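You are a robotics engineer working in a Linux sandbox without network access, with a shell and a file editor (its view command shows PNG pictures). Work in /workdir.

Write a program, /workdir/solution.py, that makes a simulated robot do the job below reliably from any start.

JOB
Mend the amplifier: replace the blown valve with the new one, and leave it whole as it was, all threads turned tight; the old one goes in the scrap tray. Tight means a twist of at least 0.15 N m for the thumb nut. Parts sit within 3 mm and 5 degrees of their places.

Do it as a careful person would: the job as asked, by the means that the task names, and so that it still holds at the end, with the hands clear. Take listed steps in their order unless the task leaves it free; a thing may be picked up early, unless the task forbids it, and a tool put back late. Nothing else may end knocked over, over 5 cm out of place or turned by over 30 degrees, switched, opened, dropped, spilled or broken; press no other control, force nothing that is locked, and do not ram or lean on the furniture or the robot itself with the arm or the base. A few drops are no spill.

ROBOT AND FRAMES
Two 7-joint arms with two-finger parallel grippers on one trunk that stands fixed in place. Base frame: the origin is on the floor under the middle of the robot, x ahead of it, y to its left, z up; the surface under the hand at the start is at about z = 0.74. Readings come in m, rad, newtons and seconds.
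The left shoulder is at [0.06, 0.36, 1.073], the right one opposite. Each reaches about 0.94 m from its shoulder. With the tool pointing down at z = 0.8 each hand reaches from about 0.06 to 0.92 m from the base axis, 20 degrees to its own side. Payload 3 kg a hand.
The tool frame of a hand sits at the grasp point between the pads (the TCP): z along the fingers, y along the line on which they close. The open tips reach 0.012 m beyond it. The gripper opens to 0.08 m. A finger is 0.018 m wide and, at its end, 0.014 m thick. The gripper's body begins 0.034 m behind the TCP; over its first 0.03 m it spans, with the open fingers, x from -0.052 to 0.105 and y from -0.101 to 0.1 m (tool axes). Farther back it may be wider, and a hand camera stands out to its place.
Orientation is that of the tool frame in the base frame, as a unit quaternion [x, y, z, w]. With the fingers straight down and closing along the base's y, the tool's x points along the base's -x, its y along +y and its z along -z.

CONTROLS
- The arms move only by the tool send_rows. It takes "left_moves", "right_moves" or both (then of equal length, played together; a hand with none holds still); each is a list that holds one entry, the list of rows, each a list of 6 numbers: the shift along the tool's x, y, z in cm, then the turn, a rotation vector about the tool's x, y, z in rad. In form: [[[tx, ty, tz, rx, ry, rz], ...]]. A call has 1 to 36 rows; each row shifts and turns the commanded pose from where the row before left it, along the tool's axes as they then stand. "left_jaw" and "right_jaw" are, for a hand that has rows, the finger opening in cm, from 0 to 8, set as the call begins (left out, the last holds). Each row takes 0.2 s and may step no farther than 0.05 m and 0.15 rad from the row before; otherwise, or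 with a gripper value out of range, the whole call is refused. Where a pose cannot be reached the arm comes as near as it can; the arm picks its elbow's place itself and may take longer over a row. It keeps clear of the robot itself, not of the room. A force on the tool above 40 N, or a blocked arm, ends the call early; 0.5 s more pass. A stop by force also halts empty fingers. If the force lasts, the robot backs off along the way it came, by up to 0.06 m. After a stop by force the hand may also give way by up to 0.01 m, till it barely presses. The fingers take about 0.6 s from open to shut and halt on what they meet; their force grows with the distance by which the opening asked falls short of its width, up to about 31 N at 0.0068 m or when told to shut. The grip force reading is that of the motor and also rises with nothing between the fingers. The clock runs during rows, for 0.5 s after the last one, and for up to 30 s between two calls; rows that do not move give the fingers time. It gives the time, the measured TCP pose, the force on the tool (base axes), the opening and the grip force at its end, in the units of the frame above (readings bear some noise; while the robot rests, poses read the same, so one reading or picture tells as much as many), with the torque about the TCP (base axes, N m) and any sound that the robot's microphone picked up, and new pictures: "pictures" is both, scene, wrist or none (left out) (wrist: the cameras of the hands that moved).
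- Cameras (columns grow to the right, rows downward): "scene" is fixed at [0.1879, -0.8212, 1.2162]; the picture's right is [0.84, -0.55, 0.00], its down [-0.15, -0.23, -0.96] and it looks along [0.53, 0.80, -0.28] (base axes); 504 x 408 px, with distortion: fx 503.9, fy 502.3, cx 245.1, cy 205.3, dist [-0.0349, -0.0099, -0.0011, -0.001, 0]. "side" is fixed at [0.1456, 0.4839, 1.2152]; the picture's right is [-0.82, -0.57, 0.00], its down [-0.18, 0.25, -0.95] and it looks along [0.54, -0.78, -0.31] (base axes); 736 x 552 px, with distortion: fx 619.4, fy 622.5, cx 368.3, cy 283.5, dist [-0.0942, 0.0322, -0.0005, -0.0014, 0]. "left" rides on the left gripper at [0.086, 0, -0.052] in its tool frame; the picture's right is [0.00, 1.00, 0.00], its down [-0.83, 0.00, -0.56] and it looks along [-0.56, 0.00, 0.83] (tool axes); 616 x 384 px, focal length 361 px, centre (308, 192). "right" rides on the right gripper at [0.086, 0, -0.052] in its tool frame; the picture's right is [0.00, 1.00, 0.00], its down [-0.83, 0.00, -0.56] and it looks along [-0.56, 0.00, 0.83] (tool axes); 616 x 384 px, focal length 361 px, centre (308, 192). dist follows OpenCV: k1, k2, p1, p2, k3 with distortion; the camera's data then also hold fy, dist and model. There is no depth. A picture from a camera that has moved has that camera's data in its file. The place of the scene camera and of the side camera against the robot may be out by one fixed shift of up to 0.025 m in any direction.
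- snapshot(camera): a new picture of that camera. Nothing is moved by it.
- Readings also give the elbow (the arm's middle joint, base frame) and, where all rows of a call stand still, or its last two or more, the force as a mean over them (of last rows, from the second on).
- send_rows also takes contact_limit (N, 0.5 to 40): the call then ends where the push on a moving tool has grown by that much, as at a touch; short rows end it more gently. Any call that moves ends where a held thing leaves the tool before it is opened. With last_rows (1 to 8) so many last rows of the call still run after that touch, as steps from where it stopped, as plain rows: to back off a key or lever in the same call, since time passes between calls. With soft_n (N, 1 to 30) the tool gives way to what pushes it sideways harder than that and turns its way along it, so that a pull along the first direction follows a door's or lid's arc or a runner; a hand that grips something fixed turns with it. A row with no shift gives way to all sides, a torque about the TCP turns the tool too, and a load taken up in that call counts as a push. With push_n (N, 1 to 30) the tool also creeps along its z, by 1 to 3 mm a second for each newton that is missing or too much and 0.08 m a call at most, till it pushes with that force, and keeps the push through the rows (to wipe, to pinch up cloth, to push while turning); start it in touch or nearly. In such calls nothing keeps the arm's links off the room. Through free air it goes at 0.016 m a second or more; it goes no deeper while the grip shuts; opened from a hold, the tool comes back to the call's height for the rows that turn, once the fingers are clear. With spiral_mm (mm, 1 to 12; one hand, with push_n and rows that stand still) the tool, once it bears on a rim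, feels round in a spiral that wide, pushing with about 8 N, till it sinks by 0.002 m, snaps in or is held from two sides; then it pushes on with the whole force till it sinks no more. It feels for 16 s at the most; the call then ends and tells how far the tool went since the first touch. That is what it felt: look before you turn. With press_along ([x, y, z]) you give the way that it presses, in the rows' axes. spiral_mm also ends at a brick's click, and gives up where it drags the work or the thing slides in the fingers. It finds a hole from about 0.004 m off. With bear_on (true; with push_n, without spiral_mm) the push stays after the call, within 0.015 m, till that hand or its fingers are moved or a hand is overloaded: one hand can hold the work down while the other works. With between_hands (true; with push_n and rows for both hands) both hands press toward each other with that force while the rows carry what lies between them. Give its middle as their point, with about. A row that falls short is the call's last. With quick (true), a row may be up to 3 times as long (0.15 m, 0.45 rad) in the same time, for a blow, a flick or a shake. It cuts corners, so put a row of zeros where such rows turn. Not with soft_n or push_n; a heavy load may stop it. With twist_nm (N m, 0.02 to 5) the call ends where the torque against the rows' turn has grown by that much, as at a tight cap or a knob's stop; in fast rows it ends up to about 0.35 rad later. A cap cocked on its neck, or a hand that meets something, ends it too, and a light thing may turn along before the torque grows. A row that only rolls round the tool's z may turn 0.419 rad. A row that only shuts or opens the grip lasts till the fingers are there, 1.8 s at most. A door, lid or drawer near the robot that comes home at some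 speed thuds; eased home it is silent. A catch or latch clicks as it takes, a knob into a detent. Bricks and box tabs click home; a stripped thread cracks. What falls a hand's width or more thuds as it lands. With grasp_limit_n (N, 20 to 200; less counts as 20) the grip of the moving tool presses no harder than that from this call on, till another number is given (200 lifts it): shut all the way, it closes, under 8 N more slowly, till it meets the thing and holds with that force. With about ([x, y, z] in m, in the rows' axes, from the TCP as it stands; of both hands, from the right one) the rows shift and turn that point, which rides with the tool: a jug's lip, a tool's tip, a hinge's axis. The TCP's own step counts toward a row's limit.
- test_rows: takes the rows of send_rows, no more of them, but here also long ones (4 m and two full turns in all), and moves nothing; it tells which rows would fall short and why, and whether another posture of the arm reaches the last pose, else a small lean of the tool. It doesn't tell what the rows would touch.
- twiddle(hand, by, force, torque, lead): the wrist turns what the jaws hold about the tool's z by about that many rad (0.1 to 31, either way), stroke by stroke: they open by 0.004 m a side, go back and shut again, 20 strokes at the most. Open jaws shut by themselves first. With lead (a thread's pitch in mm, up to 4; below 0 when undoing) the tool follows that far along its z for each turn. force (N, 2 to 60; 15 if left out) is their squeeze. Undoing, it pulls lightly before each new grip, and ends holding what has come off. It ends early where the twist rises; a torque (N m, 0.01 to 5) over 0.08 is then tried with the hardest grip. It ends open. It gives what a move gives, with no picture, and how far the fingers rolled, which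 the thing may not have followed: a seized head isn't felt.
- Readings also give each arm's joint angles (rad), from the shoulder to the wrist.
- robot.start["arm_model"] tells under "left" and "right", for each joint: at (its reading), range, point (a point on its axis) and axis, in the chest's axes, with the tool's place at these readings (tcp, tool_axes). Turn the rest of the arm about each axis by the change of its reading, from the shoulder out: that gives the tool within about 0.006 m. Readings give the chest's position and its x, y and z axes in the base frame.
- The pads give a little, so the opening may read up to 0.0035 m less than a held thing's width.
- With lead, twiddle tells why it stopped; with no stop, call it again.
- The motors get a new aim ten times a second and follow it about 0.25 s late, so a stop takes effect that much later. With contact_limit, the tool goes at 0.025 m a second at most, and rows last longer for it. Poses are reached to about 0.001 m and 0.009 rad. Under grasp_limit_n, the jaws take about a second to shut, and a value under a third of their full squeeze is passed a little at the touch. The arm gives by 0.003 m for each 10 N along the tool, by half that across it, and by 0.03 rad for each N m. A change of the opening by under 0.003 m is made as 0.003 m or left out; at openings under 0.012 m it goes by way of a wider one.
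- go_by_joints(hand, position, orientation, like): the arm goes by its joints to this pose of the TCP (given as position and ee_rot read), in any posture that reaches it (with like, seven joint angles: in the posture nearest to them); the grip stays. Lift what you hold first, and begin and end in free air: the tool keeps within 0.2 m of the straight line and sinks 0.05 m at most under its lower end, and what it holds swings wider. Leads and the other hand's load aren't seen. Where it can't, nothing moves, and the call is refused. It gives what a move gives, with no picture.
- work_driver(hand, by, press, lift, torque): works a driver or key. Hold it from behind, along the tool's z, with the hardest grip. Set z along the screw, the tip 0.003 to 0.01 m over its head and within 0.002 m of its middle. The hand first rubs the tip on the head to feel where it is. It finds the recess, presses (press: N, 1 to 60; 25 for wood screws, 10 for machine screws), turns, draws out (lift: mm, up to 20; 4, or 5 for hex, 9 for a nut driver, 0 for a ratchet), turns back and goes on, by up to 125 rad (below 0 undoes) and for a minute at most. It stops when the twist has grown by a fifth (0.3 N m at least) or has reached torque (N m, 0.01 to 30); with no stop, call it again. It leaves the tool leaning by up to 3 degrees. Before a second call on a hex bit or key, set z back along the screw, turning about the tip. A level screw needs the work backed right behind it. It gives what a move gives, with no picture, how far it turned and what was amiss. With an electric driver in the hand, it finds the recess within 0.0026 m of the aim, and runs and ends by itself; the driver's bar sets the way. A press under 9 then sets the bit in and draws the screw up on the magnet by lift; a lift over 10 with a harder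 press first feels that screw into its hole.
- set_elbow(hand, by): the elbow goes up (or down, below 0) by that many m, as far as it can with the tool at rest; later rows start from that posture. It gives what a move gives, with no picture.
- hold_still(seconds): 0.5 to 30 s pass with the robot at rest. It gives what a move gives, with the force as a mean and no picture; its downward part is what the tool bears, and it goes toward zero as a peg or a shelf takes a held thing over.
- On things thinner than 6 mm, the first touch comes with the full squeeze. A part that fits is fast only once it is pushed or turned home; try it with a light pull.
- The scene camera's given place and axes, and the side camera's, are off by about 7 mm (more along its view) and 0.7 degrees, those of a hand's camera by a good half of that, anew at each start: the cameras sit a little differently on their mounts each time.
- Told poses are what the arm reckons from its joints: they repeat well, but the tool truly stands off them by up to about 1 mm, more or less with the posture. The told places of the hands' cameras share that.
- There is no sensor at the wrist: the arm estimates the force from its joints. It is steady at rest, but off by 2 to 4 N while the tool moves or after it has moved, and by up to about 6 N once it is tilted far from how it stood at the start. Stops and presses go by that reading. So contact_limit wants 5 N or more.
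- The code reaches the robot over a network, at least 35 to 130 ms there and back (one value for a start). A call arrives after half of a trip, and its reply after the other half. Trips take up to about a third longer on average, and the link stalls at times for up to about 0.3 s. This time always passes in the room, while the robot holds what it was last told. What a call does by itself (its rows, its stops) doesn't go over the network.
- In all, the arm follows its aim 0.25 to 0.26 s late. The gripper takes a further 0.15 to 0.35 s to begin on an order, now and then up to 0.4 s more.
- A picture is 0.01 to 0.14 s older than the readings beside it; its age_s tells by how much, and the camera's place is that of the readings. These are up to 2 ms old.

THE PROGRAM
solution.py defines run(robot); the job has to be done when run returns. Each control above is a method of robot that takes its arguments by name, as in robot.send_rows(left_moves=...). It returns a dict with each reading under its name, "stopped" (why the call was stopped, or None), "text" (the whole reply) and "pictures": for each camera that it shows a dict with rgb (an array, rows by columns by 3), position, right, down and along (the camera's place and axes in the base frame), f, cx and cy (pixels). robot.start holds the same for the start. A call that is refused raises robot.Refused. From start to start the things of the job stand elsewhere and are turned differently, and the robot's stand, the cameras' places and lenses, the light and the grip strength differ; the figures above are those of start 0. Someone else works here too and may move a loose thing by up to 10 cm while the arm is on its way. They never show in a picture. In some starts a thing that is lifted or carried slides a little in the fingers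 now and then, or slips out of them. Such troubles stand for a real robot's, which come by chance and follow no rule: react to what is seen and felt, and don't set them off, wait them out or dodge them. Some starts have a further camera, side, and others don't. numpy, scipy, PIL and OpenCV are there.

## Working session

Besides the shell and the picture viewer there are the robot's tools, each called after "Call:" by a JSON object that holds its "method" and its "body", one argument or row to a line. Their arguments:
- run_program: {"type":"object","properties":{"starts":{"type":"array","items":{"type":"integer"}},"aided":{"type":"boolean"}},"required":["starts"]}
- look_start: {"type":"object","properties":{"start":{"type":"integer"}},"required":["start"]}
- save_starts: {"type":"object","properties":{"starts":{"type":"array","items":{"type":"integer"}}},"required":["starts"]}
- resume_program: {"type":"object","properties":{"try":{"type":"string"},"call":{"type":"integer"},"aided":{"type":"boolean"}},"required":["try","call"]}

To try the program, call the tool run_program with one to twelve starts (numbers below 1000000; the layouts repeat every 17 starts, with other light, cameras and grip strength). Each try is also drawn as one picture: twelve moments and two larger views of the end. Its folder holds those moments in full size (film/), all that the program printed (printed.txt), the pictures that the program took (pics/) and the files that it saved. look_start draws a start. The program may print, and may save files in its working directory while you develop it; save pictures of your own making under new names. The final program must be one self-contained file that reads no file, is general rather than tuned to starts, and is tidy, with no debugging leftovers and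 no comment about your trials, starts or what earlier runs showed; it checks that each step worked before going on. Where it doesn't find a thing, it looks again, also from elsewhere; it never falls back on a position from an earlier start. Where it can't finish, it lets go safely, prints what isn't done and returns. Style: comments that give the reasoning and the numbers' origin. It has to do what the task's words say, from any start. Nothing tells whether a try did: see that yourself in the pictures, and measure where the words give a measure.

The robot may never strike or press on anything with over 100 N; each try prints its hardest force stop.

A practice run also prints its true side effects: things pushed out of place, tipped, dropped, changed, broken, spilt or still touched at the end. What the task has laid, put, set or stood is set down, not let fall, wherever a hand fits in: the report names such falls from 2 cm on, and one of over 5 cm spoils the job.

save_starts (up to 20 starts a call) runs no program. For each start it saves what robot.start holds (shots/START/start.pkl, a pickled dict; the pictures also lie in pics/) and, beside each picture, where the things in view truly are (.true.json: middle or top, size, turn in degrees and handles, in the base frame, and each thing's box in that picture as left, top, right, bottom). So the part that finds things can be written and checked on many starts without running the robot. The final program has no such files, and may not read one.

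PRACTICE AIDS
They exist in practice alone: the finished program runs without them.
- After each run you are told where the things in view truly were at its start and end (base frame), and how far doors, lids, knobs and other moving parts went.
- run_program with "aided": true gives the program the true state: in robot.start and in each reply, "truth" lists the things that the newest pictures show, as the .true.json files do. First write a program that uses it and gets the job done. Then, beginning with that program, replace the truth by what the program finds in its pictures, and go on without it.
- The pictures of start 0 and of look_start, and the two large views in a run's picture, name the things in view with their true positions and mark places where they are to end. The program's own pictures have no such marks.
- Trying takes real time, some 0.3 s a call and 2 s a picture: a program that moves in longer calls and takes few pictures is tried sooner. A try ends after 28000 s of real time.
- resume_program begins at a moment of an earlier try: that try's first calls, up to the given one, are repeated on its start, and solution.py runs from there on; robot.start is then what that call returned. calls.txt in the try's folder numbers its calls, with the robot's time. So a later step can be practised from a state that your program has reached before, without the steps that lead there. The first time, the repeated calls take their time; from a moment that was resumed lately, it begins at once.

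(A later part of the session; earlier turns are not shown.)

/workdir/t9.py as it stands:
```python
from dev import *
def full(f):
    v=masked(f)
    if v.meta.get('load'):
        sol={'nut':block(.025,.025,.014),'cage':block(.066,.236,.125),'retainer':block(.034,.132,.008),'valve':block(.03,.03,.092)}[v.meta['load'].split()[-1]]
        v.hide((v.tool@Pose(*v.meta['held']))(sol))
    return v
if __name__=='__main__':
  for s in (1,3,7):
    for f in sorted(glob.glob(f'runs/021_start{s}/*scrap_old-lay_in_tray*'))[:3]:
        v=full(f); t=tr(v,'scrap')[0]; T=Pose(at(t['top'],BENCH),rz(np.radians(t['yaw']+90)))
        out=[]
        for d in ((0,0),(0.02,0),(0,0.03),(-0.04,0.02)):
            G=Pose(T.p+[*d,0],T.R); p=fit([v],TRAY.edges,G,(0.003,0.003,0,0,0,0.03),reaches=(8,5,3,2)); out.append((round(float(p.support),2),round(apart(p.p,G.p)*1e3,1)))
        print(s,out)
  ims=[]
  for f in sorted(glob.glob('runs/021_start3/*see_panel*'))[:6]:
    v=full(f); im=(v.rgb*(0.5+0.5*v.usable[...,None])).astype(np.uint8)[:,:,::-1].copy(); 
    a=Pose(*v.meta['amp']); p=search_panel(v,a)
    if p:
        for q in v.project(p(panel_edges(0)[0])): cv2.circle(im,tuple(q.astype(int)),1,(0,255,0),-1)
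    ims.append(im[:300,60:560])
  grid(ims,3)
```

```bash
cd /workdir; sed -n 1220,1600p main.py; cat wrap.py
```

```text
        hand.move(goal.raised(height), 0.01, exact=True)
        return goal

    def put_back(self, part):
        """The retainer or the cage, over its studs and down to its seat."""
        hand = self.take(part, self.amp @ part.seat)
        for _ in range(2):
            goal = self.bring_over_seat(hand, part, 0.014)
            high = hand.lower(goal, 0.005)
            if high > 0.003:  # it rests on the tip of a stud
                hand.push(6, spiral_mm=3)
                high = hand.lower(Pose(at(hand.aim.p, goal.p[2]), hand.aim.R), 0.005)
            if high < 0.003:
                return self.release(hand, part, hand.amp @ part.seat, seated=True)
            hand.move(hand.aim.raised(0.015), 0.005)
        raise Trouble(f"the {part.name} does not go down onto its seat")

    # -- threads

    def straddle(self, hand, part):
        """Bring the open fingers round a nut on its stud."""
        part.pose = (hand.amp @ part.seat).raised(part.risen)
        grip = tool(part.pose(NUT.height * UP), hand.easy_yaw(part.pose.p))
        hand.travel(grip.raised(0.045), jaw=part.jaw, exact=True)
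        if not self.sight(hand.look(), part, 0.01):
            raise Trouble(f"the {part.name} is not on its stud")
        if hand.lower(grip, step=0.008, limit=8) > 0.003:
            raise Trouble(f"the fingers do not get round the {part.name}")

    @staticmethod
    def regrip(hand, part, way):
        """Open, wind the wrist back for a stroke that does up (way 1) or undoes (-1), and shut."""
        hand.grip(0.037)
        top = hand.amp(part.seat.p) + (part.risen + NUT.height) * UP
        hand.send(hand.line(hand.aim, tool(top, hand.aim.yaw), 0.005), free=True)
        # The left arm's last joint counts the other way round.
        wind = -hand.side * (WRIST_MIDDLE - hand.read("joint angles")[6]) - way * STROKE / 2
        hand.send(hand.rolls(wind) or [[0] * 6], free=True)
        if abs(hand.grip(0) - part.width) > 0.003:
            raise Trouble(f"the {part.name} is not between the fingers")

    @staticmethod
    def stroke(hand, part, way):
        """Turn the gripped nut and follow it along its thread."""
        risen = np.clip(part.risen - way * STROKE / (2 * PI) * PITCH, 0, THREAD + 0.0005)
        half = hand.rolls(way * STROKE / 2)
        if hand.send(half + [[0, 0, 100 * (part.risen - risen), 0, 0, 0]] + half)["stopped"]:
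            raise Trouble(f"the hand met something while it turned the {part.name}")
        part.risen = risen

    @staticmethod
    def comes_away(hand):
        """Pull by 3 mm, which is 10 N on a thing that is fast."""
        z = hand.pose.p[2]
        hand.shift(0.003)
        if hand.pose.p[2] - z < 0.0013:
            hand.shift(-0.003)
            return False
        hand.shift(0.002)
        if hand.pose.p[2] - z > 0.003:
            return True
        hand.shift(-0.005)
        return False

    def unscrew(self, hand, part):
        self.straddle(hand, part)
        for _ in range(16):  # twice what the thread takes
            self.regrip(hand, part, -1)
            self.stroke(hand, part, -1)
            if part.risen > 0.7 * THREAD and self.comes_away(hand):
                part.pose, part.seated = Pose(at(part.pose.p, hand.pose.p[2] - NUT.height)), False
                return self.lift(hand, part)
        raise Trouble(f"the {part.name} does not come off")

    def start_thread(self, hand, part):
        """Drop the nut over its stud's plain tip, and turn it till a pull does not lift it."""
        for _ in range(2):
            goal = self.bring_over_seat(hand, part, 0.014).raised(THREAD)
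            high = hand.lower(goal, 0.003, step=0.001)
            if high > 0.002:  # it stands on the stud's tip
                hand.push(6, spiral_mm=3)
                high = hand.pose.p[2] - goal.p[2]
            if abs(high) < 0.002:
                break
            hand.move(hand.aim.raised(0.012), 0.005)
        else:
            raise Trouble(f"the {part.name} does not go onto its stud")
        if not self.check_hold(hand, part):
            raise Trouble(f"the stud has pushed the {part.name} aside")
        hand.load, part.pose = None, (hand.amp @ part.seat).raised(THREAD)
        for _ in range(4):
            part.risen = THREAD
            self.regrip(hand, part, 1)
            hand.shift(-0.0015)  # some 5 N, to make the thread catch
            self.stroke(hand, part, 1)
            hand.shift(0.0015)
            if not self.comes_away(hand):
                part.seated = True
                return
            hand.shift(-0.005)
        raise Trouble(f"the thread of the {part.name} does not catch")

    def do_up(self, part):
        seat = self.amp @ part.seat
        if part.seated:
            hand = self.use(self.nearest(seat.p))
            self.straddle(hand, part)
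        else:
            hand = self.take(part, seat)
            self.start_thread(hand, part)
        for _ in range(4):
            # The rest of the thread and one stroke more: on the seated nut the pads slide at about
            # 0.23 N m, so that stroke leaves it tight and cannot strip it.
            for _ in range(1 + math.ceil(part.risen / PITCH * 2 * PI / STROKE)):
                self.regrip(hand, part, 1)
                self.stroke(hand, part, 1)
            hand.grip(0.037)
            hand.move(tool(hand.amp(part.seat(NUT.height * UP)), hand.easy_yaw(seat.p)))
            reply = hand.call("twiddle", hand=hand.name, by=2, force=15, torque=0.16, lead=1000 * PITCH)
            hand.aim = hand.pose
            if "twist" in (reply["stopped"] or ""):
                break
        else:
            self.doubts.append(f"the {part.name} was not felt to get tight")
        self.release(hand, part, seat, seated=True)

    # -- valves

    def pick_blown(self):
        """The leaflet says that the valve with the white top is the blown one."""
        hand = self.use(self.nearest(self.amp.p))
        stands = (0, 0.2), (0.5, 0.2), (-0.5, 0.2)
        for view in self.views(hand, hand.amp((0, 0, VALVE_SEAT + DOME[2])), hand.amp.yaw, stands):
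            light = [dome_light(view, hand.amp @ part.seat) for part in (self.old, self.good)]
            if max(light) > 1.6 * min(light):
                if light[1] > light[0]:
                    self.old.seat, self.good.seat = self.good.seat, self.old.seat
                self.old.pose, self.good.pose = hand.amp @ self.old.seat, hand.amp @ self.good.seat
                self.spare.seat = self.old.seat
                return
        raise Trouble("neither valve has a whiter top than the other")

    def laying_poses(self, hand, part):
        """Tool poses that have a valve aslant with its foot on the tray's floor, the best first.

        The gripper is too thick to lay it flat. At 48 degrees it still clears the rim by 6 mm,
        and the valve's middle, 32 mm from its base's edge, is only 18 mm above where it will lie.
        """
        tray, points, lean = self.tray.pose, np.vstack([self.obstacles(self.tray), self.clutter]), math.radians(48)
        middle = tray((0, 0, TRAY_FLOOR + 0.032 * math.cos(lean) + BASE_R * math.sin(lean)))
        outward = hand.bearing(tray.p)
        poses = []
        for swing in np.radians(np.arange(0, 360, 15)):
            way = tray.yaw + swing
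            pose = tool((0, 0, 0), way + PI, lean)
            pose.p = middle + rz(way) @ [0.012, 0, 0] - pose(part.held((0, 0, 0.046)))  # it settles backward
            room = min(0.062 - 0.032 * abs(math.cos(swing)), 0.052 - 0.032 * abs(math.sin(swing))) - BASE_R
            gap = clearance(pose, part.jaw, points)
            if gap > 0.005:
                poses.append((min(gap, 0.025) + room - 0.012 * abs(wrap(way - outward)), pose))
        return [pose for _, pose in sorted(poses, key=lambda x: -x[0])]

    def scrap_old(self):
        if not self.active.load:
            self.locate(self.use(self.nearest(self.tray.pose.p)), self.tray, 0)
        self.lay_in_tray(self.take(self.old, self.tray.pose), self.old)

    def lay_in_tray(self, hand, part):
        self.check_hold(hand, part)
        self.locate(hand, self.tray, hand.easy_yaw(self.tray.pose.p) - 1.5 * hand.side)
        allowed = 0.008
        for pose in self.laying_poses(hand, part):
            upright, above = tool(at(pose.p, BENCH + 0.3), pose.yaw), pose.raised(0.14)
            hand.travel(upright)
            if not hand.in_reach(hand.line(hand.aim, above, 0.045) + hand.line(above, pose, 0.045)):
                continue
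            hand.move(above)
            hand.lower(pose.raised(0.09), step=0.01, limit=8)
            there = self.sight(hand.look(), self.tray, 0.012)
            if there:
                hand.lower(pose.raised(0.015), step=0.01, limit=8)
            down = there and hand.lower(pose, 0.01) < allowed
            if down:
                hand.load = None
                hand.grip(part.jaw)
            hand.move(above, 0.025)
            hand.move(upright)
            if down:
                return
            if not there:
                raise Trouble("the tray has been moved")
            allowed = min(allowed + 0.006, 0.02)
        raise Trouble(f"the {part.name} does not get down to the tray's floor")

    def check_tray(self):
        """A valve that lies in the tray hides over a quarter of its red floor."""
        hand = self.use(self.nearest(self.tray.pose.p))
        self.locate(hand, self.tray, hand.easy_yaw(self.tray.pose.p))
        view = hand.look()
        if view.sample(red(view), view.project(self.tray.pose(block(0.1, 0.08, 0) + TRAY_FLOOR * UP))).mean() > 0.88:
            self.doubts.append("the blown valve is not to be seen in the tray")

    def read_mark(self, hand, part):
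        """Give the valve's pose the yaw of its mark, read at last from straight in front of it."""
        base, yaw = part.pose((0, 0, 0.025)), hand.amp.yaw
        for _ in range(3):
            for view in self.views(hand, base, yaw, [(swing, 0.22) for swing in (0, 1.3, -1.3, 2.6, -2.6)]):
                pose = upright_valve(view, part.pose)
                mark = mark_yaw(view, pose) if pose.support > 0.4 else None
                if mark is not None:
                    break
            else:
                break
            part.pose, yaw = Pose(pose.p, rz(mark)), mark
            if abs(wrap(mark - hand.aim.yaw)) < 0.35:
                return
        raise Trouble(f"the mark of the {part.name} is not to be seen")

    def push_home(self, hand):
        """Push harder step by step till the pins snap in, or at last hold against a pull."""
        if any("snap" in hand.push(force)["text"] for force in (12, 18, 24, 30)):
            hand.push(1, 1.0)
            return True
        reply = hand.send(hand.line(hand.aim, hand.aim.raised(-0.014), 0.002), contact_limit=34)
        hand.push(1, 2.0)
        return "snap" in reply["text"] or not self.comes_away(hand)

    def plug_in(self, hand, part):
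        for _ in range(2):
            goal = self.bring_over_seat(hand, part, 0.02)
            high = hand.lower(goal, 0.002)
            if high > 0.005:  # the spigot stands on the socket
                hand.push(8, spiral_mm=4)
                high = hand.pose.p[2] - goal.p[2]
            if high < 0.005 and self.push_home(hand):
                return self.release(hand, part, hand.amp @ part.seat, seated=True)
            hand.move(hand.aim.level(goal.p[2] + 0.022), 0.004)
        raise Trouble(f"the {part.name} does not go home")

    def fit_spare(self):
        """The key lets the valve in up to 12 degrees askew; 5 are allowed, so over 3 it is set anew."""
        part = self.spare
        for allowed in np.radians([3, 3, 5]):
            if not part.seated or abs(wrap(part.pose.yaw - self.amp.yaw)) > allowed:
                self.plug_in(self.take(part, self.amp @ part.seat), part)
            self.read_mark(self.active, part)
            if abs(wrap(part.pose.yaw - self.amp.yaw)) < allowed:
                return
        raise Trouble(f"the mark of the {part.name} does not face the front")

    # -- all of it

    def steps(self):
        return [("find the parts", self.prepare),
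                *((f"take off the {part.name}", functools.partial(self.put_aside, part))
                  for part in (*self.cage_nuts, self.cage, self.retainer_nut, self.retainer)),
                ("tell which valve is blown", self.pick_blown),
                ("lay the blown valve in the tray", self.scrap_old),
                ("see that it lies there", self.check_tray),
                ("fit the new valve", self.fit_spare),
                ("put the retainer back", functools.partial(self.put_back, self.retainer)),
                ("do up the retainer's nut", functools.partial(self.do_up, self.retainer_nut)),
                ("put the cage back", functools.partial(self.put_back, self.cage)),
                *((f"do up the {part.name}", functools.partial(self.do_up, part)) for part in self.cage_nuts)]

    def back_off(self):
        """Get the working hand out of whatever it was at."""
        hand = self.active
        hand.aim = hand.pose
        if not hand.load:
            hand.grip(min(max(hand.read("opening") + 0.015, 0.04), 0.08))
        hand.send(hand.line(hand.aim, hand.aim.raised(0.05), 0.01), free=True)
        return hand

    def attempt(self, step):
        """A step goes on from the state that it finds, so after a mishap it is just taken up again."""
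        mishap = None
        for _ in range(TRIES):
            try:
                if mishap:
                    hand = self.back_off()
                    if not isinstance(mishap, Slipped):
                        if hand.load and hand.load.spot:  # a fresh grip may help, and the view is freed
                            self.set_down(hand, hand.load)
                        self.follow_amp(hand)
                return step()
            except self.failures as failure:
                mishap = failure
        raise mishap

    def let_go_safely(self):
        """Put down what is still held: on its spot, or a valve in the tray, where it cannot roll away."""
        hand = self.active
        for _ in range(3):
            with contextlib.suppress(*self.failures):
                if self.back_off().load:
                    (self.set_down if hand.load.spot else self.lay_in_tray)(hand, hand.load)
        if hand.load:  # failing that, on whatever is below, but not in mid-air
            if hand.send(hand.line(hand.aim, hand.aim.level(BENCH), 0.01), contact_limit=8)["stopped"]:
                self.release(hand, hand.load, hand.pose @ hand.load.held)

    def stand_clear(self):
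        for hand in self.hands:
            hand.travel(hand.rest)


def run(robot):
    job = Job(robot)
    steps = job.steps()
    try:
        while steps:
            job.attempt(steps[0][1])
            del steps[0]
        print("The new valve is in, and the amplifier is closed and tight.")
    except job.failures as failure:
        print(f"Stopped: {failure}. Not done: {'; '.join(name for name, _ in steps)}.")
        with contextlib.suppress(*job.failures):
            job.let_go_safely()
    for doubt in job.doubts:
        print(f"Not done: {doubt}.")
    with contextlib.suppress(*job.failures):
        job.stand_clear()
"""dev only: logs calls, saves pictures and truth"""
import sys,pickle,traceback,inspect,time,math
import numpy as np, cv2
import main
class Proxy:
    def __init__(s,robot):
        s.r=robot; s.start=robot.start; s.Refused=robot.Refused; s.n=0; s.log=open('log.txt','w',buffering=1); s.job=None; s.truth=[]; s.t=0; s.calls=0; s.q=None; s.k=0
    def where(s):
        out=[]; f=sys._getframe(2)
        while f:
            if f.f_code.co_filename.endswith('main.py') and f.f_code.co_name not in('call','send','run','<lambda>','<genexpr>'): out.append(f.f_code.co_name)
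            f=f.f_back
        return '>'.join(out[::-1])
    def __getattr__(s,name):
        def f(**kw):
            s.calls+=1; w=s.where()
            try: rep=getattr(s.r,name)(**kw)
            except s.Refused as x: print(f'#{s.calls} REFUSED',w,name,x,kw.get('position'),file=s.log); raise
            if name=='test_rows':
                if 'every row' not in rep['text']: print(f'#{s.calls} REACH',w,rep['text'][:200],file=s.log)
                return rep
            s.t=rep.get('t',s.t)
            if name=='snapshot':
                cam=kw['camera']; p=dict(rep['pictures'][cam]); s.truth=rep.get('truth') or []
                p['png']=cv2.imencode('.png',p.pop('rgb'))[1]; p['truth']=s.truth; p['where']=w; p['t']=s.t; p['call']=s.calls
                if cam in('left','right'):
                    h=[h for h in s.job.hands if h.name==cam][0]
                    p.update(tcp=h.pose.p,R=h.pose.R,opening=h.read('opening'),hand=cam,mount=h.mount,load=h.load and h.load.name,held=h.load and (h.load.held.p,h.load.held.R),amp=h.amp and (h.amp.p,h.amp.R))
                fn=f"p{s.n:03d}_{cam}_{'-'.join(w.split('>')[:-1][-2:])}.pkl"; s.n+=1
                pickle.dump(p,open(fn,'wb')); print(f'#{s.calls} t={s.t:.0f} PIC {fn}',file=s.log)
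                return rep
            h=kw.get('hand') or ('left' if 'left_moves' in kw else 'right'); g=lambda k:rep.get(f'{h}_{k}')
            P=main.Pose(g('position'),main.Rotation.from_quat(g('ee_rot')).as_matrix())
            ex=' | '.join(l for l in rep['text'].split('\n') if not l.startswith(('left','right','chest','t:','stops so')))
            ex=ex.replace("the force on the tool changed by as much as was asked; the commanded pose now lies on the row's line, as far along as the tool got",'touch')
            o=' '.join(f"{k.split('_')[-1] if 'jaw' in k else k}={round(v,2) if isinstance(v,float) else v}" for k,v in kw.items() if not k.endswith('moves') and k!='hand')
            print(f"#{s.calls} t={s.t:.0f} {h[0]} {w} {o or ''} p={g('position')} yaw={P.yaw:.3f} q7={g('joint angles')[6]:.2f} q={','.join(f'{x:.1f}' for x in g('joint angles')[:6])} el={g('elbow')[2]:.2f} F={g('ft_force')} Tz={g('torque')[2]} o={g('opening')} g={g('finger_force')} {ex[:300]}",file=s.log)
            if 'do_up' in w and (name=='twiddle' or w.endswith('stroke')):
                T=[t for t in rep.get('truth') or [] if t['name']=='thumb nut']
                if T: t=min(T,key=lambda t:np.linalg.norm(t['centre']-P.p)); print('    NUT',t['centre'],t['yaw'],t['tilt'],file=s.log)
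            hh=[x for x in s.job.hands if x.name==h][0]; part=hh.load
            T=[t for t in rep.get('truth') or [] if part and t['name']==kind(part)]
            if T:
                t=min(T,key=lambda t:np.linalg.norm(t['centre']-P.p)); q=P.inv()(np.array(t['centre']))*1e3; tilt=t['tilt']-math.degrees(P.tilt)
                if s.q is None or s.q[0] is not part.first_held: s.q=(part.first_held,q,tilt)
                elif np.linalg.norm(q-s.q[1])>2.2 or abs(tilt-s.q[2])>2.5:
                    print(f'    SLID {part.name} #{s.calls} {w[-40:]} z={P.p[2]:.3f} d={(q-s.q[1]).round(1).tolist()} tilt {s.q[2]:.0f}->{tilt:.0f} o={g("opening")}',file=s.log); s.q=(part.first_held,q,tilt)
            return rep
        return f
KIND={'nut':'thumb nut','cage':'valve cage','retainer':'valve retainer','blown valve':'blown valve','new valve':'valve','scrap tray':'scrap tray'}
def kind(part): return KIND['nut' if part.name.endswith('nut') else part.name]
def compare(px,part,pose):
    hz={'thumb nut':.007,'valve cage':.0745,'valve retainer':.004,'valve':.046,'blown valve':.046,'scrap tray':.0175}[kind(part)]
    c=pose((0,0,hz)); T=[t for t in px.truth if t['name']==kind(part)]
    out=f'{part.name} at {c.round(4).tolist()} yaw {math.degrees(pose.yaw):.1f} tilt {math.degrees(pose.tilt):.1f}'
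    if T:
        t=min(T,key=lambda t:np.linalg.norm(t['centre']-c)); out+=f" ERR {((c-t['centre'])*1e3).round(1).tolist()} yaw {main.wrap(math.degrees(pose.yaw)-t['yaw']-90,360):.1f} truetilt {t['tilt']}"
    return out
def attach(px):
    J=main.Job; say=lambda *a:print('   ',*a,file=px.log)
    def after(name,fn):
        if not hasattr(J,name): return
        raw=J.__dict__[name]; st=isinstance(raw,staticmethod); old=raw.__func__ if st else raw
        def new(*a,**k):
            r=old(*a,**k)
            try: fn(r,*(a if st else a[1:]),**k)
            except Exception: traceback.print_exc(file=px.log)
            return r
        setattr(J,name,staticmethod(new) if st else new)
    init=J.__init__
    def newinit(s,robot): px.job=s; init(s,robot)
    J.__init__=newinit
    after('sight',lambda r,view,part,*a,**k:say('SIGHT',compare(px,part,r)+(' UPTURNED' if part.face is main.UPTURNED else '') if r else f'{part.name} none; truth '+str([(t['centre'],t['tilt']) for t in px.truth if t['name']==kind(part)])))
    def held(tag):
        def f(r,hand,part,*a,**k):
            d=part.held@part.first_held.inv()
            say(tag,r,compare(px,part,hand.pose@part.held),f'sup0 {part.first_seen.support:.2f} slid',(d.p*1e3).round(1).tolist(),np.degrees(main.Pose().turn_to(d)).round(1).tolist())
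        return f
    sih=J.__dict__['seen_in_hand'].__func__
    def newsih(view,hand,part,*a):
        r=sih(view,hand,part,*a)
        if not hand.load: say('HOLD',compare(px,part,hand.pose@part.held),f'sup0 {r.support:.2f}')
        return r
    J.seen_in_hand=staticmethod(newsih)
    after('check_tray',lambda r:say('NOTE tray',px.job.doubts,[(t['centre'],t['tilt']) for t in px.truth if t['name'] in('blown valve','scrap tray')]))
    after('see_panel',lambda r,hand:say('PANEL',r and (((hand.amp.inv()@r).p*1e3).round(1).tolist(),round(math.degrees(r.yaw-hand.amp.yaw),2),round(float(r.support),2),round(float(r.score),2))))
    after('check_hold',held('CHECK'))
    after('find_fallen',lambda r,hand,part:say('FALLEN',compare(px,part,part.pose)))
    after('read_mark',lambda r,hand,part:say('MARK',compare(px,part,part.pose)))
    after('calibrate',lambda r,hand:say('CAL',hand.name,(hand.mount*1e3).round(1).tolist(),hand.amp.p.round(4).tolist(),round(math.degrees(hand.amp.yaw),2),[t['centre'] for t in px.truth if t['name']=='valve cage']))
    after('free_spot',lambda r,part,*a:say('SPOT',part.name,r.p.round(3).tolist(),round(r.yaw,2)))
    oldatt=J.attempt
    def attempt(s,step):
        C=lambda p:p and main.Pose(p.p,p.R)
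        st=dict(hands=[dict(mount=h.mount,amp=C(h.amp),panel=C(h.panel)) for h in s.hands],job=dict(amp=C(s.amp),bare=s.bare,inland=s.inland,clutter=s.clutter),
                parts=[dict(pose=C(p.pose),seat=C(p.seat),spot=C(p.spot),seated=p.seated,risen=p.risen,lost=p.lost) for p in s.parts],active=s.hands.index(s.active),k=px.k)
        pickle.dump(st,open(f'state{px.k:02d}.st','wb')); say('STEP',px.k,s.steps()[px.k%15][0],'after call',px.calls); px.k+=1
        return oldatt(s,step)
    J.attempt=attempt
    oldinit=Exception.__init__
    def tinit(s,*a): oldinit(s,*a); say('TROUBLE',*a)
    main.Trouble.__init__=main.Slipped.__init__=tinit
def resume(robot,path):
    "go on from a saved step"
    st=pickle.load(open(path,'rb')); init=main.Job.__init__; steps=main.Job.steps; first=[True]
    def newinit(s,robot):
        init(s,robot); s.__dict__.update(st['job']); s.active=s.hands[st['active']]; robot.k=st['k']
        for o,d in zip(s.hands+s.parts,st['hands']+st['parts']): o.__dict__.update(d)
    def newsteps(s):
        k=st['k'] if first[0] else 0; first[0]=False; return steps(s)[k:]
    main.Job.__init__=newinit; main.Job.steps=newsteps; run(robot)
def run(robot):
    px=Proxy(robot); attach(px); t0=time.process_time()
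    try: main.run(px)
    except Exception: traceback.print_exc(file=px.log); print(traceback.format_exc()[-300:])
    print(f'cpu {time.process_time()-t0:.0f}',file=px.log)
    try:
        for c in('scene',): px.snapshot(camera=c)
    except Exception: pass
```

```bash
cd /workdir; ls; ls runs 2>/dev/null | tail -20; cat rep.sh lg.sh
```

```text
__pycache__
dev.py
e1.py
e2.py
e3.py
e4.py
e5.py
ed.py
exp2.py
exp3.py
exp4.py
exp_slip.py
geo.py
job_part.py
lg.sh
lib.py
main.py
main_020.py
main_022.py
main_026.py
main_030.py
marks.pkl
marks2.pkl
motion.py
mount0.npy
pics
reach.py
rep.sh
runs
sheet.py
shots
slips.py
solution.py
start0
summ.py
t1.py
t10.py
t11.py
t12.py
t13.py
t14.py
t15.py
t16.py
t17.py
t18.py
t19.py
t2.py
t20.py
t21.py
t22.py
t23.py
t24.py
t25.py
t26.py
t27.py
t28.py
t29.py
t3.py
t30.py
t31.py
t4.py
t5.py
t6.py
t7.py
t8.py
t9.py
t_cal.py
t_col.py
t_faces.py
t_free.py
t_m0.py
t_o.py
t_sp.py
v
vision.py
wrap.py
026_start3
026_start4
026_start5
026_start8
026_start9
027_start10
028_start10
029_start10
030_start100
030_start101
030_start102
030_start103
030_start104
030_start105
030_start106
030_start107
030_start108
030_start109
030_start110
030_start111
#!/bin/bash
# rep.sh RUN : troubles of each start
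for d in $(ls -d runs/$1_start* | sort -V); do echo "== ${d#runs/} $(grep -c '^#' $d/log.txt) calls"; grep -E "^    (TROUBLE|SLID|FALLEN|NOTE)|none;|REFUSED|CHECK False|passed its limit|crack|Error|heard: (thud|[^sp])" $d/log.txt | sed -E 's/ (yaw=|q7=|q=|el=|Tz=|g=)[^ ]*//g; s/; the commanded.*//; s/ \(the readings.*//' | cut -c1-${2:-210} | head -${3:-14}; done
#!/bin/bash
# lg.sh RUN_START from to [width]
awk -v a=$2 -v b=$3 '/^#/{n=substr($1,2)+0} n>=a&&n<=b' runs/$1/log.txt | sed -E 's/attempt>//; s/ (el=|Tz=|q=)[^ ]*//g; s/; the commanded.*//; s/ \(the readings.*//' | cut -c1-${4:-230}
```

```bash
cd /workdir; for s in 104 110 106; do echo == $s; grep -n -B4 -A5 -E "passed its limit|above 40|40 N" runs/030_start$s/log.txt | sed -E 's/attempt>//; s/ (el=|Tz=)[^ ]*//g' | cut -c1-420 | head -24; cat runs/030_start$s/printed.txt | tail -5; done
```

```text
== 104
220-#184 t=288 l put_aside>set_down>carry>travel>move  p=[0.6591, 0.3409, 0.7837] yaw=-1.045 q7=-1.14 q=0.2,0.6,-0.2,2.0,0.2,0.5 F=[-1.7, 0.4, -0.8] o=0.0235 g=35.1 
221-#185 t=288 PIC p030_left_set_down-check_hold.pkl
222-    CHECK True right cage nut at [0.6598, 0.3408, 0.7767] yaw -124.8 tilt 0.2 ERR [0.8, -0.2, 0.7] yaw 101.2 truetilt 0 sup0 0.89 slid [-0.0, 0.7, 0.1] [-0.2, 0.1, -0.0]
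223-#186 t=290 l put_aside>set_down>move  p=[0.6591, 0.341, 0.7725] yaw=-1.045 q7=-1.14 q=0.2,0.6,-0.2,2.0,0.2,0.5 F=[-3.1, -1.2, 2.2] o=0.0235 g=34.6 
224:#187 t=292 l put_aside>set_down>lower contact_limit=6 p=[0.6584, 0.3411, 0.7546] yaw=-1.045 q7=-1.14 q=0.2,0.7,-0.1,2.0,0.2,0.5 F=[-1.2, 0.3, -2.8] o=0.0235 g=34.5 stopped in row 11 (left hand): the force on the tool passed its limit at 40 N (the readings are from after the stop); the commanded pose is now the measured one
225-#188 t=293 l put_aside>set_down>release>grip jaw=4.4 p=[0.6584, 0.341, 0.7543] yaw=-1.045 q7=-1.14 q=0.2,0.7,-0.1,2.0,0.2,0.5 F=[-2.0, 0.6, -2.2] o=0.0437 g=0.0 
226-#190 t=295 l put_aside>set_down>release>move  p=[0.6584, 0.3404, 0.7993] yaw=-1.045 q7=-1.13 q=0.2,0.6,-0.2,2.0,0.2,0.6 F=[0.1, 1.7, -1.9] o=0.0437 g=0.1 
227-#191 t=295 PIC p031_left_put_aside-set_down.pkl
228-    SIGHT right cage nut at [0.6591, 0.3405, 0.747] yaw -0.0 tilt 0.0 ERR [1.1, -0.5, 0.0] yaw -134.0 truetilt 0
229-    STEP 2 take off the left cage nut after call 191
The new valve is in, and the amplifier is closed and tight.
== 110
254-#219 t=357 r put_aside>set_down>carry>travel>move  p=[0.48, 0.1904, 0.7849] yaw=1.569 q7=-0.43 q=0.6,0.9,0.3,1.6,-0.4,0.8 F=[-1.6, 0.4, -2.6] o=0.0237 g=32.1 
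255-#220 t=357 PIC p024_right_set_down-check_hold.pkl
256-    CHECK True left cage nut at [0.4786, 0.1903, 0.7773] yaw -127.9 tilt 0.5 ERR [-1.4, 0.3, 0.3] yaw 98.1 truetilt 0 sup0 0.80 slid [0.0, 1.5, 1.0] [-0.1, -0.2, 0.0]
257-#221 t=358 r put_aside>set_down>move  p=[0.4813, 0.1898, 0.7732] yaw=1.569 q7=-0.42 q=0.6,0.9,0.3,1.6,-0.4,0.7 F=[-0.4, 1.0, -3.4] o=0.0237 g=32.2 
258:#222 t=361 r put_aside>set_down>lower contact_limit=6 p=[0.482, 0.1896, 0.7546] yaw=1.568 q7=-0.42 q=0.6,0.9,0.3,1.5,-0.4,0.7 F=[0.9, 1.1, 0.0] o=0.0237 g=31.9 stopped in row 11 (right hand): the force on the tool passed its limit at 40 N (the readings are from after the stop); the commanded pose is now the measured one
259-#223 t=362 r put_aside>set_down>release>grip jaw=4.4 p=[0.482, 0.1896, 0.7545] yaw=1.568 q7=-0.42 q=0.6,0.9,0.3,1.5,-0.4,0.7 F=[0.7, 1.3, -0.6] o=0.0435 g=0.0 
260-#225 t=364 r put_aside>set_down>release>move  p=[0.4826, 0.1894, 0.7993] yaw=1.568 q7=-0.43 q=0.6,0.8,0.4,1.6,-0.4,0.8 F=[-0.7, 1.2, -1.9] o=0.0435 g=0.0 
261-#226 t=364 PIC p025_right_put_aside-set_down.pkl
262-    SIGHT left cage nut at [0.4812, 0.1893, 0.747] yaw -0.0 tilt 0.0 ERR [-0.8, 0.3, 0.0] yaw -134.0 truetilt 0
263-    STEP 3 take off the cage after call 226
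The new valve is in, and the amplifier is closed and tight.
== 106
573-#538 t=780 r do_up>start_thread>bring_over_seat>move  p=[0.7071, -0.1946, 0.9152] yaw=1.034 q7=-0.87 q=0.4,0.5,-0.2,1.7,0.1,0.9 F=[0.5, -0.8, 1.0] o=0.0236 g=30.1 
574-#539 t=781 r do_up>start_thread>bring_over_seat>move  p=[0.7062, -0.1951, 0.915] yaw=1.043 q7=-0.87 q=0.4,0.5,-0.2,1.7,0.1,0.9 F=[1.5, -0.8, 0.4] o=0.0236 g=30.1 
575-#540 t=782 r do_up>start_thread>bring_over_seat>move  p=[0.7062, -0.1951, 0.9148] yaw=1.034 q7=-0.87 q=0.4,0.5,-0.2,1.7,0.1,0.9 F=[1.1, -0.4, -0.1] o=0.0236 g=30.2 
576-#541 t=782 r do_up>start_thread>bring_over_seat>move  p=[0.7078, -0.1953, 0.9143] yaw=1.034 q7=-0.87 q=0.4,0.6,-0.2,1.7,0.1,0.9 F=[0.7, -0.3, -0.4] o=0.0236 g=29.1 
577:#542 t=785 r do_up>start_thread>lower contact_limit=6 p=[0.7068, -0.195, 0.9085] yaw=1.036 q7=-0.88 q=0.4,0.6,-0.2,1.7,0.1,0.9 F=[-0.5, 0.6, 0.4] o=0.0236 g=29.8 stopped in row 8 (right hand): the force on the tool passed its limit at 40 N (the readings are from after the stop); the commanded pose is now the measured one
578-#543 t=785 PIC p059_right_start_thread-check_hold.pkl
579-    CHECK True retainer's nut at [0.7061, -0.1944, 0.9025] yaw -120.9 tilt 0.9 ERR [-0.9, 0.6, 0.5] yaw -135.9 truetilt 1 sup0 0.90 slid [-0.1, 0.8, 0.4] [0.1, -0.7, 0.0]
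580-#544 t=786 r do_up>start_thread>regrip>grip jaw=3.7 p=[0.7068, -0.1951, 0.9086] yaw=1.036 q7=-0.88 q=0.4,0.6,-0.2,1.7,0.1,0.9 F=[0.1, 0.3, 0.7] o=0.0366 g=0.1 
581-#545 t=786 r do_up>start_thread>regrip  p=[0.7059, -0.1944, 0.9088] yaw=1.036 q7=-0.87 q=0.4,0.6,-0.2,1.7,0.1,0.9 F=[1.6, -0.7, 0.3] o=0.0366 g=0.2 
582-#546 t=788 r do_up>start_thread>regrip  p=[0.7058, -0.1939, 0.909] yaw=-2.977 q7=-2.97 q=0.1,0.5,0.2,1.7,-0.1,0.9 F=[1.3, -0.7, 0.5] o=0.0366 g=0.0 
The new valve is in, and the amplifier is closed and tight.
```

```bash
cd /workdir; grep -n -E "TROUBLE|none;|SIGHT retainer|HOLD retainer|CHECK.*retainer |STEP" runs/030_start100/log.txt | cut -c1-260
```

```text
1:    STEP 0 find the parts after call 0
147:    STEP 1 take off the right cage nut after call 111
227:    STEP 2 take off the left cage nut after call 189
309:    STEP 3 take off the cage after call 270
333:    STEP 4 take off the retainer's nut after call 295
342:    SIGHT retainer's nut at [0.7059, 0.0553, 0.895] yaw -0.0 tilt 0.0 ERR [-0.1, 0.3, 0.0] yaw 0.0 truetilt 0
398:    HOLD retainer's nut at [0.7061, 0.0552, 0.9066] yaw 0.0 tilt 0.0 ERR [0.1, 0.2, 0.6] yaw 94.0 truetilt 0 sup0 0.97
412:    SIGHT retainer's nut at [0.4293, 0.4794, 0.747] yaw -0.0 tilt 0.0 ERR [0.3, 0.4, 0.0] yaw -162.0 truetilt 0
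413:    STEP 5 take off the retainer after call 374
425:    HOLD retainer at [0.7056, 0.0548, 0.884] yaw 0.1 tilt 0.0 ERR [-0.4, -0.2, -0.0] yaw 0.1 truetilt 0 sup0 0.73
433:    CHECK True retainer at [0.4996, 0.3798, 0.774] yaw 45.5 tilt 0.1 ERR [0.6, -0.2, -0.0] yaw 0.5 truetilt 0 sup0 0.73 slid [0.2, -0.2, 0.2] [0.0, 0.0, 0.0]
439:    SIGHT retainer at [0.5002, 0.38, 0.744] yaw 45.0 tilt 0.0 ERR [0.2, -0.0, 0.0] yaw -0.0 truetilt 0
440:    STEP 6 tell which valve is blown after call 401
445:    STEP 7 lay the blown valve in the tray after call 406
480:    STEP 8 see that it lies there after call 442
487:    STEP 9 fit the new valve after call 446
540:    STEP 10 put the retainer back after call 498
546:    SIGHT retainer at [0.5002, 0.3795, 0.744] yaw 44.9 tilt 0.0 ERR [0.2, -0.5, 0.0] yaw -0.1 truetilt 0
553:    SIGHT retainer none; truth [([0.445, 0.38, 0.744], 0)]
559:    SIGHT retainer at [0.4668, 0.3581, 0.744] yaw 44.2 tilt 0.0 ERR [21.8, -21.9, 0.0] yaw 0.2 truetilt 0
566:    SIGHT retainer at [0.4669, 0.3577, 0.744] yaw 44.4 tilt 0.0 ERR [21.9, -22.3, 0.0] yaw 0.4 truetilt 0
574:    HOLD retainer at [0.4661, 0.3571, 0.744] yaw 43.6 tilt 0.0 ERR [22.1, -22.9, 0.0] yaw -0.4 truetilt 0 sup0 0.43
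583:    CHECK True retainer at [0.7067, 0.0558, 0.9112] yaw 0.1 tilt 1.6 ERR [-0.3, -31.2, -0.8] yaw 0.1 truetilt 3 sup0 0.43 slid [0.0, 0.1, -1.3] [-0.1, 1.3, -0.1]
602:    CHECK False retainer at [0.7053, 0.0555, 0.9114] yaw -0.7 tilt 0.8 ERR [-0.7, -31.5, -0.6] yaw -1.7 truetilt 7 sup0 0.43 slid [0.0, -0.5, -3.6] [-0.0, 2.0, 1.1]
617:    TROUBLE the retainer does not go down onto its seat
623:    CHECK True retainer at [0.499, 0.38, 0.774] yaw 43.5 tilt 1.2 ERR [21.0, -23.0, 0.0] yaw -1.5 truetilt 6 sup0 0.43 slid [-0.2, -0.9, -4.0] [0.1, 3.0, 1.2]
632:    SIGHT retainer at [0.5003, 0.3811, 0.744] yaw 45.0 tilt 0.0 ERR [22.3, -22.9, 0.0] yaw 0.0 truetilt 0
649:    SIGHT retainer at [0.4777, 0.4036, 0.744] yaw 45.1 tilt 0.0 ERR [-0.3, -0.4, 0.0] yaw 0.1 truetilt 0
656:    SIGHT retainer at [0.4779, 0.4035, 0.744] yaw 45.0 tilt 0.0 ERR [-0.1, -0.5, 0.0] yaw 0.0 truetilt 0
664:    HOLD retainer at [0.4781, 0.4037, 0.744] yaw 45.1 tilt 0.0 ERR [0.1, -0.3, -0.0] yaw 0.1 truetilt 0 sup0 0.77
672:    CHECK True retainer at [0.7069, 0.0558, 0.9091] yaw -0.0 tilt 0.5 ERR [-0.1, -0.2, -0.9] yaw -0.0 truetilt 0 sup0 0.77 slid [-0.3, -0.2, 0.4] [-0.2, 0.1, 0.0]
680:    STEP 11 do up the retainer's nut after call 635
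685:    SIGHT retainer's nut at [0.4296, 0.4789, 0.747] yaw -0.0 tilt 0.0 ERR [0.6, -0.1, 0.0] yaw -162.0 truetilt 0
692:    SIGHT retainer's nut at [0.4296, 0.4791, 0.747] yaw -0.0 tilt 0.0 ERR [0.6, 0.1, 0.0] yaw -162.0 truetilt 0
713:    HOLD retainer's nut at [0.429, 0.4796, 0.7472] yaw -0.0 tilt 0.0 ERR [0.0, 0.6, 0.2] yaw -162.0 truetilt 0 sup0 0.99
799:    STEP 12 put the cage back after call 745
838:    STEP 13 do up the right cage nut after call 784
959:    STEP 14 do up the left cage nut after call 895
```

```bash
cd /workdir; ls runs/030_start104 | grep -v -E "^p[0-9]|^state"; ls runs/030_start104/film; grep -h -o -E "passed its limit at [0-9]+ N" runs/0[12][0-9]_*/log.txt runs/030*/log.txt | sort | uniq -c; grep -E "passed its limit at" runs/02[0-9]_*/log.txt | sed -E 's/ p=.*passed/ passed/' | cut -c1-170; cat t15.py; cat dev.py
```

```text
calls.txt
film
film.png
log.txt
pics
printed.txt
solution.py
00_0s.png
01_45s.png
02_88s.png
03_145s.png
04_250s.png
05_388s.png
06_545s.png
07_752s.png
08_926s.png
09_1144s.png
10_1338s.png
11_1491s.png
      2 passed its limit at 102 N
      8 passed its limit at 40 N
runs/020_start2/log.txt:#234 t=342 l undo_nut>carry>set_down>lower contact_limit=6 passed its limit at 40 N (the readings are from after the stop); the commanded pose is 
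runs/026_start5/log.txt:#387 t=599 l attempt>put_aside>set_down>lower contact_limit=6 passed its limit at 40 N (the readings are from after the stop); the commanded pose 
from t9 import *
import sys,re
def pics(run,pat):
    L=open(f'runs/{run}/log.txt').read().split('\n'); out=[]
    for i,l in enumerate(L):
        if re.search(pat,l):
            j=i
            while ' PIC ' not in L[j]: j-=1
            out.append((f'runs/{run}/'+L[j].split()[-1],l))
    return out
if __name__=='__main__':
  ims=[]
  for run,pat in (('026_start1','(HOLD|CHECK).*right cage nut'),('026_start11',"(HOLD|CHECK).*retainer's nut")):
    for f,l in pics(run,pat)[:5]:
        v=load(f); print(f[-34:],re.sub(r' at .*?ERR',' ERR',l)[:110])
        im=(255*(v.rgb/255)**0.8).astype(np.uint8)[274:,238:378,::-1]; ims.append(cv2.resize(im,None,fx=2,fy=2,interpolation=cv2.INTER_CUBIC))
  grid(ims,5)
import pickle,glob,cv2,numpy as np
from main import *
import main
def load(f,mount=None):
    p=pickle.load(open(f,'rb'))
    if 'png' in p: p['rgb']=cv2.imdecode(p['png'],1)
    v=View(p,p.get('mount',np.zeros(6)) if mount is None else mount); v.truth=p.get('truth') or []; v.name=f; v.meta=p
    v.tool=Pose(p['tcp'],np.array(p['R'])) if 'R' in p and 'tcp' in p else None
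    return v
def tr(v,name): return [t for t in v.truth if t['name']==name]
def crop(v,pose,edges,size=240,pad=12,text='',gamma=0.7):
    P,T=edges(pose.inv()(v.camera.p)); m=v.project(pose(P)); uv,n,w,seen=nearest_edges(v,pose(P),T@pose.R.T,2); e=((m-uv)*n).sum(1)
    ok=(m[:,0]>0)&(m[:,0]<616)&(m[:,1]>0)&(m[:,1]<384)
    if not ok.any(): return np.zeros((size,size,3),np.uint8)
    c=(m[ok].min(0)+m[ok].max(0))/2; r=(m[ok].max(0)-m[ok].min(0)).max()/2+pad; k=size/2/r
    M=np.array([[k,0,size/2-k*c[0]],[0,k,size/2-k*c[1]]])
    im=cv2.warpAffine((255*(v.rgb/255)**gamma).astype(np.uint8)[:,:,::-1],M,(size,size),flags=cv2.INTER_CUBIC).copy()
    for q,ww,ee in zip(m,w,e):
        cv2.circle(im,tuple(np.round(np.clip(M@[*q,1],-1e4,1e4)).astype(int)),1,(0,255,0) if ww>0.3 and abs(ee)<1.2 else (0,0,255),-1)
    cv2.putText(im,text,(2,12),0,0.42,(255,255,0),1)
    return im
def grid(ims,cols,out='v/o.png'):
    ims=list(ims)
    while len(ims)%cols: ims.append(np.zeros_like(ims[0]))
    cv2.imwrite(out,np.vstack([np.hstack(ims[i:i+cols]) for i in range(0,len(ims),cols)]))
np.set_printoptions(precision=2,suppress=True,linewidth=200)
def masked(f):
    v=load(f); half=v.meta['opening']/2
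    for side in (1,-1):
        v.hide(v.tool(list(itertools.product((-0.012,0.012),(side*(half-0.001),side*(half+0.026)),(-0.03,0.013)))))
    return v
```

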